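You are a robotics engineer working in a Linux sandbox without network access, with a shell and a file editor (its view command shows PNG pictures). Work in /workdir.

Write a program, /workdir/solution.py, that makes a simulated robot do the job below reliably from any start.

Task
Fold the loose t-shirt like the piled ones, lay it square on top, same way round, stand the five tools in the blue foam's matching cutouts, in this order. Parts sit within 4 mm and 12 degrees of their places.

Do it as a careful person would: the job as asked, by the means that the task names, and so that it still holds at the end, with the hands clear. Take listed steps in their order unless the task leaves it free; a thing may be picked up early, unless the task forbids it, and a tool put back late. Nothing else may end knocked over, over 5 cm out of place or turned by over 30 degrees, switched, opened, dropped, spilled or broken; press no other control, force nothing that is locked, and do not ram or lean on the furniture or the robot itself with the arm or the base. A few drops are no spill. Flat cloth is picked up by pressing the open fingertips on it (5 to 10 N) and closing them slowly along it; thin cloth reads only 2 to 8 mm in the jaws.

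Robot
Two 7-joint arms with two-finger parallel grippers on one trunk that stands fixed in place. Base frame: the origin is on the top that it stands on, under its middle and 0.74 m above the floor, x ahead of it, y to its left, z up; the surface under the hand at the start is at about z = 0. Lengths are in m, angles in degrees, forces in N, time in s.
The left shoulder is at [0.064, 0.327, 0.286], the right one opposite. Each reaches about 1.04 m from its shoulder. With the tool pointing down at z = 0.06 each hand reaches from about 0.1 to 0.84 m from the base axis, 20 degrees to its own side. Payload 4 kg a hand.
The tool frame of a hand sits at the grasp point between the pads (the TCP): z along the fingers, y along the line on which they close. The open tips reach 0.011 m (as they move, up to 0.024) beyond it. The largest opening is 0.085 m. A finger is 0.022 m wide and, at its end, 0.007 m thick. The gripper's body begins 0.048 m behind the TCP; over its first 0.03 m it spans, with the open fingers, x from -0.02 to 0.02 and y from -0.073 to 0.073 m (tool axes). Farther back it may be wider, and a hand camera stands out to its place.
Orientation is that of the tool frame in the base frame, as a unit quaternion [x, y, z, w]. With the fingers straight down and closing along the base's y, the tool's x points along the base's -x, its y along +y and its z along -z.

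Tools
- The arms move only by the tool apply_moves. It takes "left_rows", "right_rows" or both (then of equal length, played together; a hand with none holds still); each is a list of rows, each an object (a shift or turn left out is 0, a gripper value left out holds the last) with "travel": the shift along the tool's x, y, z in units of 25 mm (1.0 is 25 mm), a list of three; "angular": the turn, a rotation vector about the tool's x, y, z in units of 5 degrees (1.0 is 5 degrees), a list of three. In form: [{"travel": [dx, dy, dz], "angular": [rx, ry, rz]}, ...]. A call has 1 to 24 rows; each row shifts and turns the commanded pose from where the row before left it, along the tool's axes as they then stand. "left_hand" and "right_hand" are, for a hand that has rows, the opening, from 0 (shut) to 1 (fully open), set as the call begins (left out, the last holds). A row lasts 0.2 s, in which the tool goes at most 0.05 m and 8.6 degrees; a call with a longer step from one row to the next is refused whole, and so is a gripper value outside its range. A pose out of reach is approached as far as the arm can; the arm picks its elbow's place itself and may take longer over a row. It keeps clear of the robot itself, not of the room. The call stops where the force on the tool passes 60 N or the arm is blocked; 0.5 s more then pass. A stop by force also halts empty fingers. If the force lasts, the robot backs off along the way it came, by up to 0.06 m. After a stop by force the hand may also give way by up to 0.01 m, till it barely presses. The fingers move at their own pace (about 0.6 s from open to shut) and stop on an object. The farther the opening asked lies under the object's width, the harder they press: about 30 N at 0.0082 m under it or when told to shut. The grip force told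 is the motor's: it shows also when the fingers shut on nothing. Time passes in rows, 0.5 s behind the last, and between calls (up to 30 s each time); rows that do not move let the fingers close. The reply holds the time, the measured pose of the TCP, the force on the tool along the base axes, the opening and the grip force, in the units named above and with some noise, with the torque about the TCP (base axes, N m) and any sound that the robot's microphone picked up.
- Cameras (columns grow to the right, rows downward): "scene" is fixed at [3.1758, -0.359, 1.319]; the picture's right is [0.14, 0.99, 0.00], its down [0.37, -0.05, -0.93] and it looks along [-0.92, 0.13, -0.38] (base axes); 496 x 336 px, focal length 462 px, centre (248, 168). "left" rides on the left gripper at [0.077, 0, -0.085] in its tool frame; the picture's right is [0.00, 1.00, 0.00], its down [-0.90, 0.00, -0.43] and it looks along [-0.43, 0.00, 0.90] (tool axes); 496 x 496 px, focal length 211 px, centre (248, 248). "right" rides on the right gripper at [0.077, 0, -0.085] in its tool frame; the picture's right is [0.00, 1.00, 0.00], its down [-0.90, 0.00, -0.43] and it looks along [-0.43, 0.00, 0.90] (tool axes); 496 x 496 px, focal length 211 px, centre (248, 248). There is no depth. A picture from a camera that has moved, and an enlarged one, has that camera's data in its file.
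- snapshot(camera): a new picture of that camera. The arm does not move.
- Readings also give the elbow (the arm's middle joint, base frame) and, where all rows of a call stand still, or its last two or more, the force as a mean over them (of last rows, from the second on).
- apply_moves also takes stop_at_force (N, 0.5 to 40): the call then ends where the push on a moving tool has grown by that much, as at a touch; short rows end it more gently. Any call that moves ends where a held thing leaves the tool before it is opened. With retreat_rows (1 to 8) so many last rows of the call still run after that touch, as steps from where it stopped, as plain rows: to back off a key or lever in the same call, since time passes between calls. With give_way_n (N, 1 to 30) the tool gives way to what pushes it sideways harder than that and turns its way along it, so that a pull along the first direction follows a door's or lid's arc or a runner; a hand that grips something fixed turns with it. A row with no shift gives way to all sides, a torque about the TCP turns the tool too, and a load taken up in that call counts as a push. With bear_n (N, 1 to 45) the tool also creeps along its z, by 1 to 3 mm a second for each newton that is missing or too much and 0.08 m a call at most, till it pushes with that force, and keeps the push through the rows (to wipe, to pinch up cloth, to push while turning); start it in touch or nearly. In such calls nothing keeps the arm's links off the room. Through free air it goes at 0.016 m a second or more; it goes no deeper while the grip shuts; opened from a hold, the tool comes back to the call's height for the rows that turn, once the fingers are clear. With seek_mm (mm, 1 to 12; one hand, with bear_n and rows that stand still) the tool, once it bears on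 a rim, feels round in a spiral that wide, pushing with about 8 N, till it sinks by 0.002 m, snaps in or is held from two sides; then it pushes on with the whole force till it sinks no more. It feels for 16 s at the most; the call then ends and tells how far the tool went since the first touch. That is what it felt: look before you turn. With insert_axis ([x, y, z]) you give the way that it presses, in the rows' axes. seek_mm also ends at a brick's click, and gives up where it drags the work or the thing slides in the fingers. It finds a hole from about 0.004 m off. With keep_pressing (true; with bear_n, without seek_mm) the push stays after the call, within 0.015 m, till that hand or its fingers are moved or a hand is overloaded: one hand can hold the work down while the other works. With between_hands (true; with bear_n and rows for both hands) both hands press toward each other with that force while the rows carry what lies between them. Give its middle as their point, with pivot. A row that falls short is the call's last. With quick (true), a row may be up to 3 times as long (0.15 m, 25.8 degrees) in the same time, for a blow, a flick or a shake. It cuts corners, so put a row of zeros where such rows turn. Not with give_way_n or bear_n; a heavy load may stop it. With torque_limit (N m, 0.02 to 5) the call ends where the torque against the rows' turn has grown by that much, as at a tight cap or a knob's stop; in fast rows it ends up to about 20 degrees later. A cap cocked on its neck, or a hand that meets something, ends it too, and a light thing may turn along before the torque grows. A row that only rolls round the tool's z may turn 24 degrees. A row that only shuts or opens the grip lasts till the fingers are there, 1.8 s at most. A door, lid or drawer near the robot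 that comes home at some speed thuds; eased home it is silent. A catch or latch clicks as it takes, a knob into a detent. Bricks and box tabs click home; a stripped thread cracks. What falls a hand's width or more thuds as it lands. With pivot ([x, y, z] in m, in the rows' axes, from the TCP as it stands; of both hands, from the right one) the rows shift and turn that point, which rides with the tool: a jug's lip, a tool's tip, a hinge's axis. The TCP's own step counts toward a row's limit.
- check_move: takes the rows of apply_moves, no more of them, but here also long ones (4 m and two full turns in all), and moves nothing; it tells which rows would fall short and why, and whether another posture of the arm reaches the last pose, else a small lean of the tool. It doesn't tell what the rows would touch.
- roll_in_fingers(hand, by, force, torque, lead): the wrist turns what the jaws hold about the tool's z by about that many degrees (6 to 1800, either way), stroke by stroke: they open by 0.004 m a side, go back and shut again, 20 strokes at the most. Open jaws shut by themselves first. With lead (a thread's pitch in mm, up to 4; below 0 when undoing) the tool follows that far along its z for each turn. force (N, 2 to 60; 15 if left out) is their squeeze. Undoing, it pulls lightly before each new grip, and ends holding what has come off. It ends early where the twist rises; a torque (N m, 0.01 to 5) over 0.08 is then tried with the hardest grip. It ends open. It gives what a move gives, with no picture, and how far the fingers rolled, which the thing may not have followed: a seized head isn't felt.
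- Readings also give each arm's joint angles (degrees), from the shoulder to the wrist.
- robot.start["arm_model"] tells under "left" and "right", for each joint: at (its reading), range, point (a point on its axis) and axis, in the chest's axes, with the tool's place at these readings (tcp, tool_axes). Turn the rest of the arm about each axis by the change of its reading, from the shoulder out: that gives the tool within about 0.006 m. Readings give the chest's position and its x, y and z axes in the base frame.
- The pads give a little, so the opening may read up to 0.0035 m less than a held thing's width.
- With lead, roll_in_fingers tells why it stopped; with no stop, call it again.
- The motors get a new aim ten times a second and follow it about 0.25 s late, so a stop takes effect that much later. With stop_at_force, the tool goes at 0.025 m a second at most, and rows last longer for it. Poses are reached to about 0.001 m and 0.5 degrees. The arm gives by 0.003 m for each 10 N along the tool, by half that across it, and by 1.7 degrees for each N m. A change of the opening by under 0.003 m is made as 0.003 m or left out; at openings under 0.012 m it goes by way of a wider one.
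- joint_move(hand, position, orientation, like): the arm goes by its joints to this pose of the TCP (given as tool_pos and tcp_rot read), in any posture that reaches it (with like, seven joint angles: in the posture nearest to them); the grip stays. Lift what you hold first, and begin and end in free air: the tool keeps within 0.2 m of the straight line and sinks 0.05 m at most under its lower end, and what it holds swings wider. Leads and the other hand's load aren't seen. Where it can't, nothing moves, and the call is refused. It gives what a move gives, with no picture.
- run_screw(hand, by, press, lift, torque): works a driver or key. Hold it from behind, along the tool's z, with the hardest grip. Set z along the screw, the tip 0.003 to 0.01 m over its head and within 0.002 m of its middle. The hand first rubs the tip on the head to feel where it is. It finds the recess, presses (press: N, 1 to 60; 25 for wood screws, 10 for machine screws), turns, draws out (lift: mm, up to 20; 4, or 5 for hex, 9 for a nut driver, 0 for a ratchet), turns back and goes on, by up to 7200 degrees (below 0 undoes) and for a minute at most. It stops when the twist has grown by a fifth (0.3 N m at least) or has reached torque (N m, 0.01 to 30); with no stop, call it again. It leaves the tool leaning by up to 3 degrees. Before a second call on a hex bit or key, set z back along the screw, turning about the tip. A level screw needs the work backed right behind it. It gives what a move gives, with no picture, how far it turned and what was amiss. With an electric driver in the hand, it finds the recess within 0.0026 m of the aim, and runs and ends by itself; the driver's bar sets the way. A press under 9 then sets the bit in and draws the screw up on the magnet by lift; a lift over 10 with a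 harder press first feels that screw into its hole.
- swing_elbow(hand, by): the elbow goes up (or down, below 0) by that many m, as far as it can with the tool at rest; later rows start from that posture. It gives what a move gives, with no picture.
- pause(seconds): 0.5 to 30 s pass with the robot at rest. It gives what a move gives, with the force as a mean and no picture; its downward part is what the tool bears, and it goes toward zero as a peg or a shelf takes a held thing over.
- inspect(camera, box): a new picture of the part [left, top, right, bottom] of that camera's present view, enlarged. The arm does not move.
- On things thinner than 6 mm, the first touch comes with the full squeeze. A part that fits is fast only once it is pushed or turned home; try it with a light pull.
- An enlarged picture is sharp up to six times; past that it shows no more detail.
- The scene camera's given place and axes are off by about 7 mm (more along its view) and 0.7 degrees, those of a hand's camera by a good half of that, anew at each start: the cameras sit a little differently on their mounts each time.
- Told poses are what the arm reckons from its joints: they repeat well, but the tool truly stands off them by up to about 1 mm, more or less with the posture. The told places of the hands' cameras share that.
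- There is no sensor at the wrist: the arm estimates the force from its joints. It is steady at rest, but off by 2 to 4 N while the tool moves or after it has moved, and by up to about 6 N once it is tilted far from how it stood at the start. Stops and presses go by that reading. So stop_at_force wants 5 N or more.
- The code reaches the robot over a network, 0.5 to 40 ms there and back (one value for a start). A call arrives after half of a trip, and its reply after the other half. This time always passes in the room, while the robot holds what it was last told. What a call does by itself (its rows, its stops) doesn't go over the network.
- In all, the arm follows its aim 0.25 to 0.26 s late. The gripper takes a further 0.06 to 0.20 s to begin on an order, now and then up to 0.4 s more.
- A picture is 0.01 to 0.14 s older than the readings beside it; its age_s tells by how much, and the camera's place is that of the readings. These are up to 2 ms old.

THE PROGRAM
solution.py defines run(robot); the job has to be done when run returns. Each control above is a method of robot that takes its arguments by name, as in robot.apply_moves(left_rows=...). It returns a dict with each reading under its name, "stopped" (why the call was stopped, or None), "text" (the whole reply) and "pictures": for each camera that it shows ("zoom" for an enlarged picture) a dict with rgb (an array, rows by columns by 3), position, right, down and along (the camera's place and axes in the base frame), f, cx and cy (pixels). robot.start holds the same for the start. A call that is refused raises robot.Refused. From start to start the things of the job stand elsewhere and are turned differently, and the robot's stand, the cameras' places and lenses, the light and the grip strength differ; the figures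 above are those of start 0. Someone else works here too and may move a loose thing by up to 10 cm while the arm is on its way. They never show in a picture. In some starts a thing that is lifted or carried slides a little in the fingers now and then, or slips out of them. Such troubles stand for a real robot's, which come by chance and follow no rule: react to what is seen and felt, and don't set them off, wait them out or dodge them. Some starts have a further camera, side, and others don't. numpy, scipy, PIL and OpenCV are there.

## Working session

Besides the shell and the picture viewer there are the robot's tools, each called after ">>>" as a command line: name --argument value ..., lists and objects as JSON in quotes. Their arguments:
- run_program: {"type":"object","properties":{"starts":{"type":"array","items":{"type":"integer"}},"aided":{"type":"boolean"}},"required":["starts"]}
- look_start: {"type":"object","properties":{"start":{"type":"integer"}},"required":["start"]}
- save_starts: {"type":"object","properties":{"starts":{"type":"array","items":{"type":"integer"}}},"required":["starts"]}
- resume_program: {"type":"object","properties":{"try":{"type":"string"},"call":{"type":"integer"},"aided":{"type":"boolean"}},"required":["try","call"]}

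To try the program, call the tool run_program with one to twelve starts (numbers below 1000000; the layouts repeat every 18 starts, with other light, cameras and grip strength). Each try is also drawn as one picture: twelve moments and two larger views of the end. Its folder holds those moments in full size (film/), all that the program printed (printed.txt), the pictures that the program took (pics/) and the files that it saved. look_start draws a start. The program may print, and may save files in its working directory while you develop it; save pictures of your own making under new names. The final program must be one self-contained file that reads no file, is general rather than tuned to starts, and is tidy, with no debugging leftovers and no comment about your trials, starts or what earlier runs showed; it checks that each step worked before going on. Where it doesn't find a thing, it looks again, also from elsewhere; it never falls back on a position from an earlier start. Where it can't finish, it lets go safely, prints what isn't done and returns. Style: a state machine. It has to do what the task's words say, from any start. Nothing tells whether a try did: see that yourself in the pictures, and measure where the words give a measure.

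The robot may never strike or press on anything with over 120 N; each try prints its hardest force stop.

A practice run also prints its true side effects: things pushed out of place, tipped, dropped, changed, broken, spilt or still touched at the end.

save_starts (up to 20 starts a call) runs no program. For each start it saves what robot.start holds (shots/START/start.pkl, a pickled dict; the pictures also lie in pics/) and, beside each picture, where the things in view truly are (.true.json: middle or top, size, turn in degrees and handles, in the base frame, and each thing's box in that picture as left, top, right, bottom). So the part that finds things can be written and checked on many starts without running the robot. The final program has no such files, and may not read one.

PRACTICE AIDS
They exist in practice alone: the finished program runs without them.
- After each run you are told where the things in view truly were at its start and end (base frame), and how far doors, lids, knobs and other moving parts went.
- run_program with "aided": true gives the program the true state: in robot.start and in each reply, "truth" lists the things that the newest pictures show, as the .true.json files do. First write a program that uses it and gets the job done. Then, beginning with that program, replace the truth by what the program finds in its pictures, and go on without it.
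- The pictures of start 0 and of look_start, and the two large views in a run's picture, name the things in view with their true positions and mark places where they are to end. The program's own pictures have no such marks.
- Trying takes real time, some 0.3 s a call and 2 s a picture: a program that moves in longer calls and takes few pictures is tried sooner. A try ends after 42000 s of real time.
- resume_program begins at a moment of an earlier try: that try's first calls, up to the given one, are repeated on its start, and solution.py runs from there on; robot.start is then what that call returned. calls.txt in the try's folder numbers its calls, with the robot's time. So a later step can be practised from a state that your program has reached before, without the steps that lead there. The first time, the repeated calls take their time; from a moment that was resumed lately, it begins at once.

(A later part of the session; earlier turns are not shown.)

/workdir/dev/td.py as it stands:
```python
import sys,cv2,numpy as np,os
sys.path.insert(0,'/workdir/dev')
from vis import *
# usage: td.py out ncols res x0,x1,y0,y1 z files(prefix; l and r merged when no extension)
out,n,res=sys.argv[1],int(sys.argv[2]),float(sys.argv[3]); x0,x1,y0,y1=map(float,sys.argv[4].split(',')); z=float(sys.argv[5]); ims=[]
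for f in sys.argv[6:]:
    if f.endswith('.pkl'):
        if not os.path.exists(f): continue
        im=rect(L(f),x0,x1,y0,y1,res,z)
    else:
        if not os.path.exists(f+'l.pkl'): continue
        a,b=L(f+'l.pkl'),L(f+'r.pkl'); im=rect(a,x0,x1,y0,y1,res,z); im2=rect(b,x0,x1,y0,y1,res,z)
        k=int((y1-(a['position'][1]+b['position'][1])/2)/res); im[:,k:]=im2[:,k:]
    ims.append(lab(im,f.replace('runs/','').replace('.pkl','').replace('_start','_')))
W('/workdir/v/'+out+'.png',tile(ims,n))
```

>>> run_program --starts '[0,1,3,4,7,13,14,43]' --aided true

```text
start 0: the program ran to its end; ended at 175 s after 97 calls; force stops 0; side effects: none; picture: runs/010_start0/film.png
truly, at the start (base frame, m): crew t-shirt middle [0.321, 0.264, 0.014], its own corners (two of the hem, then the upper outer ends) [[0.545, 0.089, 0.002], [0.534, 0.462, 0.002], [0.201, 0.527, 0.009], [0.228, 0.046, 0.002]], the middle of its top edge [0.18, 0.267, 0.002], 43% lying open; earplug jar middle [0.512, -0.211, 0.029], turned -73.0 degrees; pocket tape middle [0.372, -0.279, 0.017], turned -153.0 degrees; pocket level middle [0.533, 0.0, 0.017], turned -116.0 degrees; lockout padlock middle [0.523, 0.572, 0.038], turned -47.0 degrees; penlight middle [0.568, 0.453, 0.036], turned -56.0 degrees; tool foam middle [0.31, -0.105, 0.011], turned 90.0 degrees
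truly, at the end (base frame, m): crew t-shirt middle [0.412, 0.095, 0.014], its own corners (two of the hem, then the upper outer ends) [[0.404, -0.02, 0.014], [0.327, -0.059, 0.002], [0.409, 0.045, 0.008], [0.328, 0.039, 0.001]], the middle of its top edge [0.447, -0.014, 0.031], 24% lying open; earplug jar middle [0.329, -0.36, 0.029], turned -74.0 degrees; pocket tape middle [0.421, -0.361, 0.017], turned 180.0 degrees; pocket level middle [0.531, -0.36, 0.017], turned -180.0 degrees; lockout padlock middle [-0.05, 0.899, 0.038], turned 91.0 degrees; penlight middle [-0.05, 0.82, 0.036], turned 35.0 degrees
VAR (0, 0.06, 10, 0, (0,))

start 1: the program ran to its end; ended at 153 s after 84 calls; force stops 0; side effects: none; picture: runs/010_start1/film.png
truly, at the start (base frame, m): crew t-shirt middle [0.29, 0.254, 0.014], its own corners (two of the hem, then the upper outer ends) [[0.511, 0.074, 0.002], [0.508, 0.447, 0.002], [0.176, 0.519, 0.009], [0.19, 0.04, 0.002]], the middle of its top edge [0.15, 0.26, 0.002], 43% lying open; earplug jar middle [0.517, 0.015, 0.029], turned 106.0 degrees; pocket tape middle [0.437, -0.173, 0.017], turned -29.0 degrees; pocket level middle [0.53, -0.127, 0.017], turned 63.0 degrees; lockout padlock middle [0.52, 0.694, 0.038], turned 84.0 degrees; penlight middle [0.449, 0.565, 0.036], turned -87.0 degrees; tool foam middle [0.31, -0.105, 0.011], turned 90.0 degrees; folded crew t-shirt middle [0.184, 0.75, 0.029], turned 107.0 degrees; folded crew t-shirt middle [0.18, 0.757, 0.009], turned 105.0 degrees
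truly, at the end (base frame, m): crew t-shirt middle [0.409, 0.096, 0.014], its own corners (two of the hem, then the upper outer ends) [[0.416, -0.036, 0.002], [0.318, -0.038, 0.001], [0.407, 0.07, 0.012], [0.343, 0.027, 0.001]], the middle of its top edge [0.423, 0.008, 0.02], 23% lying open; earplug jar middle [0.328, -0.36, 0.029], turned 105.0 degrees; pocket tape middle [0.42, -0.36, 0.017], turned 0.0 degrees; pocket level middle [0.53, -0.361, 0.017], turned 0.0 degrees; lockout padlock middle [0.52, 0.694, 0.038], turned 84.0 degrees; penlight middle [-0.05, 0.818, 0.036], turned 9.0 degrees
VAR (0, 0.06, 20, 0, (0.009, 0))

start 3: the program ran to its end; ended at 156 s after 85 calls; force stops 0; side effects: none; picture: runs/010_start3/film.png
truly, at the start (base frame, m): crew t-shirt middle [0.305, 0.265, 0.014], its own corners (two of the hem, then the upper outer ends) [[0.529, 0.09, 0.002], [0.519, 0.462, 0.002], [0.186, 0.528, 0.009], [0.21, 0.049, 0.002]], the middle of its top edge [0.165, 0.269, 0.002], 43% lying open; earplug jar middle [0.505, -0.003, 0.029], turned -124.0 degrees; pocket tape middle [0.441, -0.139, 0.017], turned -144.0 degrees; pocket level middle [0.491, -0.251, 0.017], turned -78.0 degrees; lockout padlock middle [0.526, 0.75, 0.038], turned 37.0 degrees; penlight middle [0.553, 0.56, 0.036], turned -159.0 degrees; tool foam middle [0.31, -0.105, 0.011], turned 90.0 degrees; folded crew t-shirt middle [0.252, 0.723, 0.029], turned 97.0 degrees; folded crew t-shirt middle [0.248, 0.724, 0.009], turned 94.0 degrees
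truly, at the end (base frame, m): crew t-shirt middle [0.407, 0.113, 0.016], its own corners (two of the hem, then the upper outer ends) [[0.42, -0.032, 0.002], [0.287, -0.033, 0.015], [0.411, 0.106, 0.018], [0.33, 0.066, 0.001]], the middle of its top edge [0.451, -0.018, 0.02], 25% lying open; earplug jar middle [0.329, -0.36, 0.029], turned -125.0 degrees; pocket tape middle [0.421, -0.361, 0.017], turned -180.0 degrees; pocket level middle [0.529, -0.36, 0.017], turned 0.0 degrees; lockout padlock middle [0.526, 0.75, 0.038], turned 37.0 degrees; penlight middle [-0.051, 0.819, 0.036], turned -69.0 degrees
VAR (0, 0.085, 10, 0, (0.009, 0))

start 4: the program ran to its end; ended at 160 s after 85 calls; force stops 0; side effects: none; picture: runs/010_start4/film.png
truly, at the start (base frame, m): crew t-shirt middle [0.334, 0.236, 0.014], its own corners (two of the hem, then the upper outer ends) [[0.556, 0.059, 0.002], [0.55, 0.432, 0.002], [0.218, 0.501, 0.009], [0.237, 0.022, 0.002]], the middle of its top edge [0.194, 0.242, 0.002], 43% lying open; earplug jar middle [0.51, -0.178, 0.029], turned -92.0 degrees; pocket tape middle [0.521, 0.01, 0.017], turned 177.0 degrees; pocket level middle [0.471, -0.103, 0.017], turned 10.0 degrees; lockout padlock middle [0.549, 0.55, 0.038], turned -110.0 degrees; penlight middle [0.516, 0.757, 0.036], turned -87.0 degrees; tool foam middle [0.31, -0.105, 0.011], turned 90.0 degrees; folded crew t-shirt middle [0.25, 0.735, 0.029], turned 78.0 degrees; folded crew t-shirt middle [0.248, 0.741, 0.009], turned 75.0 degrees
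truly, at the end (base frame, m): crew t-shirt middle [0.412, 0.097, 0.014], its own corners (two of the hem, then the upper outer ends) [[0.438, -0.064, 0.002], [0.347, -0.032, 0.001], [0.439, 0.052, 0.009], [0.329, 0.055, 0.001]], the middle of its top edge [0.439, -0.029, 0.023], 24% lying open; earplug jar middle [0.33, -0.36, 0.029], turned -92.0 degrees; pocket tape middle [0.419, -0.36, 0.017], turned -180.0 degrees; pocket level middle [0.53, -0.36, 0.017], turned 0.0 degrees; lockout padlock middle [-0.049, 0.902, 0.038], turned -90.0 degrees; penlight middle [0.516, 0.757, 0.036], turned -87.0 degrees
VAR (0.01, 0.06, 10, 12, (0.009, 0))

start 7: the program crashed; ended at 132 s after 68 calls; force stops 0; side effects: none; picture: runs/010_start7/film.png
truly, at the start (base frame, m): crew t-shirt middle [0.296, 0.257, 0.014], its own corners (two of the hem, then the upper outer ends) [[0.525, 0.089, 0.002], [0.504, 0.461, 0.002], [0.17, 0.517, 0.009], [0.207, 0.039, 0.002]], the middle of its top edge [0.155, 0.257, 0.002], 42% lying open; earplug jar middle [0.428, -0.117, 0.029], turned 90.0 degrees; pocket tape middle [0.445, -0.213, 0.017], turned 85.0 degrees; pocket level middle [0.538, -0.21, 0.017], turned 75.0 degrees; lockout padlock middle [0.491, 0.652, 0.038], turned -177.0 degrees; penlight middle [0.526, 0.58, 0.036], turned -131.0 degrees; tool foam middle [0.31, -0.105, 0.011], turned 90.0 degrees
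truly, at the end (base frame, m): crew t-shirt middle [0.453, -0.036, 0.017], its own corners (two of the hem, then the upper outer ends) [[0.462, -0.207, 0.004], [0.412, -0.099, 0.007], [0.459, 0.255, 0.001], [0.545, -0.2, 0.001]], the middle of its top edge [0.481, 0.146, 0.023], 32% lying open; earplug jar middle [0.328, -0.36, 0.029], turned 89.0 degrees; pocket tape middle [0.419, -0.36, 0.017], turned 0.0 degrees; pocket level middle [0.539, -0.285, 0.009], turned 34.0 degrees; lockout padlock middle [0.491, 0.652, 0.038], turned -177.0 degrees; penlight middle [-0.05, 0.823, 0.036], turned -43.0 degrees
VAR (0, 0.042, 15, 0, (0.014, 0))
  STOPPED  stopped in row 10 (right hand): the held thing left the tool; the commanded pose is now the measured one
Traceback (most recent call last):
  File "solution.py", line 290, in run
    ya=shirt(b)['neck'][1]+.135; x0,x1=span_x(P[0],ya); log('span',x0,x1)
                                       ~~~~~~^^^^^^^^^
  File "solution.py", line 256, in span_x
    m,xs,ys=cloth(p,x0,x1,y-.1,y+.1); k=np.nonzero(m[:,90:110].mean(1)>.5)[0]; return xs[k[0]],xs[k[-1]]
                                                                                         ~^^^
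IndexError: index 0 is out of bounds for axis 0 with size 0

start 13: the program ran to its end; ended at 186 s after 98 calls; force stops 0; side effects: none; picture: runs/010_start13/film.png
truly, at the start (base frame, m): crew t-shirt middle [0.321, 0.264, 0.014], its own corners (two of the hem, then the upper outer ends) [[0.545, 0.089, 0.002], [0.534, 0.462, 0.002], [0.201, 0.527, 0.009], [0.228, 0.047, 0.002]], the middle of its top edge [0.18, 0.267, 0.002], 43% lying open; earplug jar middle [0.526, -0.016, 0.029], turned -36.0 degrees; pocket tape middle [0.434, -0.145, 0.017], turned -72.0 degrees; pocket level middle [0.463, -0.017, 0.017], turned 82.0 degrees; lockout padlock middle [0.478, 0.505, 0.038], turned 67.0 degrees; penlight middle [0.552, 0.534, 0.036], turned 32.0 degrees; tool foam middle [0.31, -0.105, 0.011], turned 90.0 degrees
truly, at the end (base frame, m): crew t-shirt middle [0.414, 0.107, 0.014], its own corners (two of the hem, then the upper outer ends) [[0.412, -0.046, 0.011], [0.358, -0.048, 0.001], [0.449, 0.067, 0.009], [0.31, 0.077, 0.001]], the middle of its top edge [0.468, 0.01, 0.031], 23% lying open; earplug jar middle [0.33, -0.361, 0.029], turned -4.0 degrees; pocket tape middle [0.42, -0.36, 0.017], turned 0.0 degrees; pocket level middle [0.529, -0.362, 0.017], turned 0.0 degrees; lockout padlock middle [-0.051, 0.899, 0.038], turned 90.0 degrees; penlight middle [-0.051, 0.821, 0.036], turned 122.0 degrees
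VAR (0.012, 0.06, 10, 20, (0,))

start 14: the program crashed; ended at 131 s after 69 calls; force stops 0; side effects: none; picture: runs/010_start14/film.png
truly, at the start (base frame, m): crew t-shirt middle [0.346, 0.255, 0.014], its own corners (two of the hem, then the upper outer ends) [[0.578, 0.09, 0.002], [0.552, 0.461, 0.002], [0.216, 0.513, 0.009], [0.261, 0.035, 0.002]], the middle of its top edge [0.206, 0.253, 0.002], 43% lying open; earplug jar middle [0.443, -0.061, 0.029], turned -67.0 degrees; pocket tape middle [0.507, -0.203, 0.017], turned 142.0 degrees; pocket level middle [0.33, -0.29, 0.017], turned 54.0 degrees; lockout padlock middle [0.547, 0.753, 0.038], turned -163.0 degrees; penlight middle [0.574, 0.635, 0.036], turned 110.0 degrees; tool foam middle [0.31, -0.105, 0.011], turned 90.0 degrees; folded crew t-shirt middle [0.275, 0.765, 0.029], turned 101.0 degrees; folded crew t-shirt middle [0.271, 0.765, 0.009], turned 98.0 degrees
truly, at the end (base frame, m): crew t-shirt middle [0.4, 0.178, 0.026], its own corners (two of the hem, then the upper outer ends) [[0.376, 0.134, 0.001], [0.343, 0.29, 0.004], [0.463, 0.242, 0.073], [0.405, 0.165, 0.001]], the middle of its top edge [0.446, 0.21, 0.064], 20% lying open; earplug jar middle [0.33, -0.36, 0.029], turned -69.0 degrees; pocket tape middle [0.422, -0.36, 0.017], turned 180.0 degrees; pocket level middle [0.532, -0.36, 0.017], turned 0.0 degrees; lockout padlock middle [0.547, 0.753, 0.038], turned -163.0 degrees; penlight middle [-0.05, 0.819, 0.036], turned -161.0 degrees
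VAR (0, 0.06, 10, 0, (0.045, 0.03, 0.018, 0.008, 0))
  STOPPED  stopped in row 4 (right hand): the held thing left the tool; the commanded pose is now the measured one
Traceback (most recent call last):
  File "solution.py", line 290, in run
    ya=shirt(b)['neck'][1]+.135; x0,x1=span_x(P[0],ya); log('span',x0,x1)
                                       ~~~~~~^^^^^^^^^
  File "solution.py", line 256, in span_x
    m,xs,ys=cloth(p,x0,x1,y-.1,y+.1); k=np.nonzero(m[:,90:110].mean(1)>.5)[0]; return xs[k[0]],xs[k[-1]]
                                                                                         ~^^^
IndexError: index 0 is out of bounds for axis 0 with size 0

start 43: the program ran to its end; ended at 168 s after 86 calls; force stops 0; side effects: none; picture: runs/010_start43/film.png
truly, at the start (base frame, m): crew t-shirt middle [0.296, 0.257, 0.014], its own corners (two of the hem, then the upper outer ends) [[0.525, 0.089, 0.002], [0.504, 0.461, 0.002], [0.17, 0.517, 0.009], [0.207, 0.039, 0.002]], the middle of its top edge [0.155, 0.257, 0.002], 42% lying open; earplug jar middle [0.428, -0.117, 0.029], turned 90.0 degrees; pocket tape middle [0.445, -0.213, 0.017], turned 85.0 degrees; pocket level middle [0.538, -0.21, 0.017], turned 75.0 degrees; lockout padlock middle [0.491, 0.652, 0.038], turned -177.0 degrees; penlight middle [0.526, 0.58, 0.036], turned -131.0 degrees; tool foam middle [0.31, -0.105, 0.011], turned 90.0 degrees
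truly, at the end (base frame, m): crew t-shirt middle [0.399, -0.02, 0.017], its own corners (two of the hem, then the upper outer ends) [[0.392, -0.242, 0.002], [0.518, -0.094, 0.002], [0.445, 0.243, 0.001], [0.435, -0.141, 0.041]], the middle of its top edge [0.379, 0.057, 0.026], 34% lying open; earplug jar middle [0.331, -0.361, 0.029], turned 90.0 degrees; pocket tape middle [0.421, -0.36, 0.017], turned 0.0 degrees; pocket level middle [0.53, -0.361, 0.017], turned 0.0 degrees; lockout padlock middle [0.491, 0.652, 0.038], turned -177.0 degrees; penlight middle [-0.051, 0.818, 0.036], turned -41.0 degrees
VAR (0, 0.07, 30, 0, (0.009, 0))
  STOPPED lift3 stopped in row 5 (left hand): the held thing left the tool; the commanded pose is now the measured one
```

```bash
cd /workdir; ls runs/010_start0; python3 dev/td.py a 4 0.0015 0.15,0.65,-0.25,0.4 0.01 runs/010_start{0,1,3,4,7,13,14,43}/s3; python3 dev/td.py b 4 0.0017 0.1,0.68,-0.42,0.42 0.005 runs/010_start{0,1,3,4,7,13,14,43}/s2;  python3 dev/td.py c 4 0.0017 0.1,0.68,-0.42,0.42 0.005 runs/010_start{0,1,3,4,7,13,14,43}/s1; cat runs/010_start0/log.txt | cut -c1-260
```

```text
calls.txt
d3.pkl
d3.png
film
film.png
h1.pkl
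h1.png
h2.pkl
h2.png
h3.pkl
h3.png
il.pkl
il.png
ir.pkl
ir.png
log.txt
m2l.pkl
m2l.png
m2r.pkl
m2r.png
p3l.pkl
p3l.png
p3r.pkl
p3r.png
pics
printed.txt
s1l.pkl
s1l.png
s1r.pkl
s1r.png
s2l.pkl
s2l.png
s2r.pkl
s2r.png
s3l.pkl
s3l.png
s3r.pkl
s3r.png
solution.py
top.pkl
top.png
w1.pkl
w1.png
w2.pkl
w2.png
w3.pkl
w3.png
[53] prepared t=90.7 real=229 | l [-0.05   0.821  0.17 ] g45.6 F[-0.6 -0.5 -0.7] gf0.1 q[-90  32  21  85 -12  64  23] | r [ 0.211 -0.105  0.152] g85.3 F[-1.6  1.7 -2. ] gf0.1 q[ 63   6   8 128  -2  46 -54]
[56] bear t=97.8 real=293 | l [0.517 0.449 0.   ] g42.0 F[-1.7 -1.6  7.7] gf1.1 q[-21  44  -9 101  10  36   4] | r [0.532 0.102 0.001] g43.2 F[-2.8 -1.2  6.8] gf1.0 q[ 45  61   8  59  -8  60 -36]
[57] shut 0 t=99.9 real=376 | l [0.519 0.448 0.002] g3.2 F[ 1.  -1.9  8.2] gf29.5 q[-20  44  -9 101  10  36   4] | r [0.533 0.102 0.004] g4.4 F[-1.8  2.7  8.7] gf29.8 q[ 46  61   8  59  -8  60 -36]
[58] hang t=104.5 real=588 | l [0.682 0.277 0.575] g3.2 F[ 0.8 -2.9 -2. ] gf29.9 q[  1  26 -12  28   8  92  -7] | r [ 0.68  -0.156  0.576] g4.4 F[-1.1  3.3 -2.6] gf30.3 q[ 19  26  10  29  -6  88 -14]
SHIRT {'centre': [0.673, 0.035, 0.249], 'corners': [[0.611, -0.222, 0.07], [0.648, -0.226, 0.08], [0.711, 0.285, 0.164], [0.631, 0.302, 0.028]], 'top_z': 0.611, 'own_corners': [[0.694, -0.16, 0.589], [0.694, 0.278, 0.584], [0.656, 0.31, 0.027], [0.655, -0.205,
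SHIRT {'centre': [0.322, 0.032, 0.011], 'corners': [[0.194, -0.203, 0.026], [0.412, -0.192, 0.007], [0.412, 0.327, 0.007], [0.251, 0.264, 0.012]], 'top_z': 0.074, 'own_corners': [[0.33, -0.155, 0.026], [0.335, 0.264, 0.022], [0.418, 0.303, 0.014], [0.286, -0.1
[64] s1 t=113.4 real=846 | l [0.558 0.179 0.36 ] g85.3 F[ 0.  -0.8 -0.8] gf0.0 q[  9  31 -16  52   8  98 -22] | r [ 0.56  -0.139  0.36 ] g84.8 F[-1.5  0.6  0.2] gf0.0 q[ 24  32   8  48  -4 100 -18]
SHIRT {'centre': [0.322, 0.032, 0.011], 'corners': [[0.194, -0.203, 0.026], [0.412, -0.192, 0.007], [0.412, 0.327, 0.007], [0.251, 0.264, 0.012]], 'top_z': 0.074, 'own_corners': [[0.33, -0.155, 0.026], [0.335, 0.264, 0.022], [0.418, 0.303, 0.014], [0.286, -0.1
shoulders -0.001 0.48200000000000026 0.4170000000000002
[68] bear t=122.2 real=925 | l [0.463 0.173 0.   ] g42.3 F[-2.4  0.9  8.3] gf1.7 q[ -7  50 -44 108  51  44 114] | r [ 0.399 -0.176  0.   ] g42.3 F[-3.8 -0.3  8.9] gf1.2 q[ 12  38 -17 120  25  25 131]
[69] shut 0 t=127.7 real=1164 | l [0.464 0.173 0.002] g6.4 F[-0.1 -1.5  7.1] gf3.6 q[ -7  50 -44 108  51  44 114] | r [ 0.4   -0.174  0.002] g5.6 F[-1.   3.5  7.2] gf6.7 q[ 12  38 -17 120  25  25 131]
[70] hang2 t=132.6 real=1382 | l [0.232 0.186 0.658] g3.2 F[ 0.3 -3.7 -2.1] gf29.7 q[ -81   24 -171   60   34  112  112] | r [ 0.232 -0.182  0.659] g5.6 F[-2.1  3.6 -2. ] gf5.9 q[ 16 -23  -2  60 -14 107 152]
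SHIRT {'centre': [0.209, -0.006, 0.408], 'corners': [[0.168, 0.223, 0.483], [0.135, -0.231, 0.123], [0.215, -0.245, 0.461], [0.275, 0.196, 0.484]], 'top_z': 0.676, 'own_corners': [[0.137, -0.229, 0.07], [0.139, 0.184, 0.044], [0.289, 0.174, 0.493], [0.245, -0.
SHIRT {'centre': [0.425, -0.009, 0.038], 'corners': [[0.234, 0.207, 0.008], [0.269, -0.256, 0.017], [0.554, -0.245, 0.018], [0.55, 0.231, 0.01]], 'top_z': 0.17, 'own_corners': [[0.269, -0.256, 0.017], [0.234, 0.207, 0.008], [0.481, 0.184, 0.023], [0.444, -0.20
hem 0.2515
SHIRT {'centre': [0.376, -0.01, 0.008], 'corners': [[0.219, 0.202, 0.008], [0.258, -0.258, 0.017], [0.527, -0.248, 0.015], [0.525, 0.232, 0.002]], 'top_z': 0.047, 'own_corners': [[0.258, -0.258, 0.017], [0.219, 0.202, 0.008], [0.417, 0.197, 0.014], [0.371, -0.
[80] s2 t=148.0 real=1803 | l [0.449 0.16  0.36 ] g42.0 F[-0.4 -1.4 -0.4] gf0.0 q[  0  18 -35  74  11  91 -33] | r [ 0.449 -0.159  0.36 ] g42.8 F[-0.8  0.6 -2.6] gf0.0 q[ 34  15  15  75  -4  90 -20]
SHIRT {'centre': [0.376, -0.01, 0.008], 'corners': [[0.219, 0.202, 0.008], [0.258, -0.258, 0.017], [0.527, -0.248, 0.015], [0.525, 0.232, 0.002]], 'top_z': 0.047, 'own_corners': [[0.258, -0.258, 0.017], [0.219, 0.202, 0.008], [0.417, 0.197, 0.014], [0.371, -0.
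span 0.22500000000000003 0.5360000000000003
[83] bear t=152.8 real=1882 | l [ 0.519  0.139 -0.002] g61.6 F[-1.4  0.9  9.6] gf3.0 q[  9  49 -23  95  27  41 -44] | r [ 0.241  0.138 -0.003] g60.8 F[-1.6 -0.4 10.8] gf1.9 q[ 72  46   5  95  -5  39 -64]
[84] shut 0 t=158.3 real=2108 | l [0.521 0.139 0.004] g6.4 F[-1.4 -0.8 11.8] gf23.2 q[  8  48 -23  95  26  41 -44] | r [0.243 0.139 0.003] g7.6 F[-1.9 -0.8  9.3] gf4.5 q[ 71  46   5  95  -5  40 -64]
[87] hang3 t=163.4 real=2268 | l [0.281 0.239 0.556] g5.6 F[ 0.8 -1.9 -1.6] gf22.1 q[  -1  -18  -10   72   -7  107 -102] | r [ 0.279 -0.041  0.555] g4.4 F[-1.5  0.6 -2.2] gf30.1 q[ 42   0 -10  57   0 105  38]
SHIRT {'centre': [0.283, 0.095, 0.388], 'corners': [[0.253, 0.241, 0.494], [0.262, -0.056, 0.532], [0.367, -0.012, 0.348], [0.331, 0.243, 0.197]], 'top_z': 0.581, 'own_corners': [[0.275, -0.021, 0.17], [0.269, -0.059, 0.521], [0.241, 0.043, 0.39], [0.288, 0.02
[89] draped t=167.9 real=2405 | l [0.307 0.238 0.015] g6.0 F[ 0.3 -1.   1.2] gf21.8 q[  15   29   -7  138   12   15 -123] | r [ 0.306 -0.038  0.015] g4.4 F[-1.3  0.   0.9] gf29.2 q[ 48  35  -2 119   3  25  37]
SHIRT {'centre': [0.412, 0.095, 0.014], 'corners': [[0.298, 0.248, 0.003], [0.298, -0.055, 0.001], [0.542, -0.07, 0.023], [0.537, 0.26, 0.023]], 'top_z': 0.077, 'own_corners': [[0.404, -0.021, 0.014], [0.325, -0.059, 0.002], [0.409, 0.045, 0.008], [0.328, 0.03
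SHIRT {'centre': [0.412, 0.095, 0.014], 'corners': [[0.3, 0.249, 0.023], [0.292, -0.056, 0.007], [0.542, -0.07, 0.023], [0.537, 0.26, 0.022]], 'top_z': 0.076, 'own_corners': [[0.404, -0.02, 0.014], [0.327, -0.059, 0.002], [0.409, 0.045, 0.008], [0.328, 0.039, 
[94] s3 t=172.4 real=2500 | l [0.45  0.26  0.359] g33.5 F[-0.3 -1.4 -0.2] gf0.0 q[ -8  13 -24  79   5  89 -15] | r [ 0.449 -0.059  0.36 ] g34.4 F[-1.7  1.1 -0.9] gf0.1 q[ 46  22  19  65  -7  94 -29]
SHIRT {'centre': [0.412, 0.095, 0.014], 'corners': [[0.3, 0.249, 0.023], [0.292, -0.056, 0.007], [0.542, -0.07, 0.023], [0.537, 0.26, 0.022]], 'top_z': 0.076, 'own_corners': [[0.404, -0.02, 0.014], [0.327, -0.059, 0.002], [0.409, 0.045, 0.008], [0.328, 0.039, 
```

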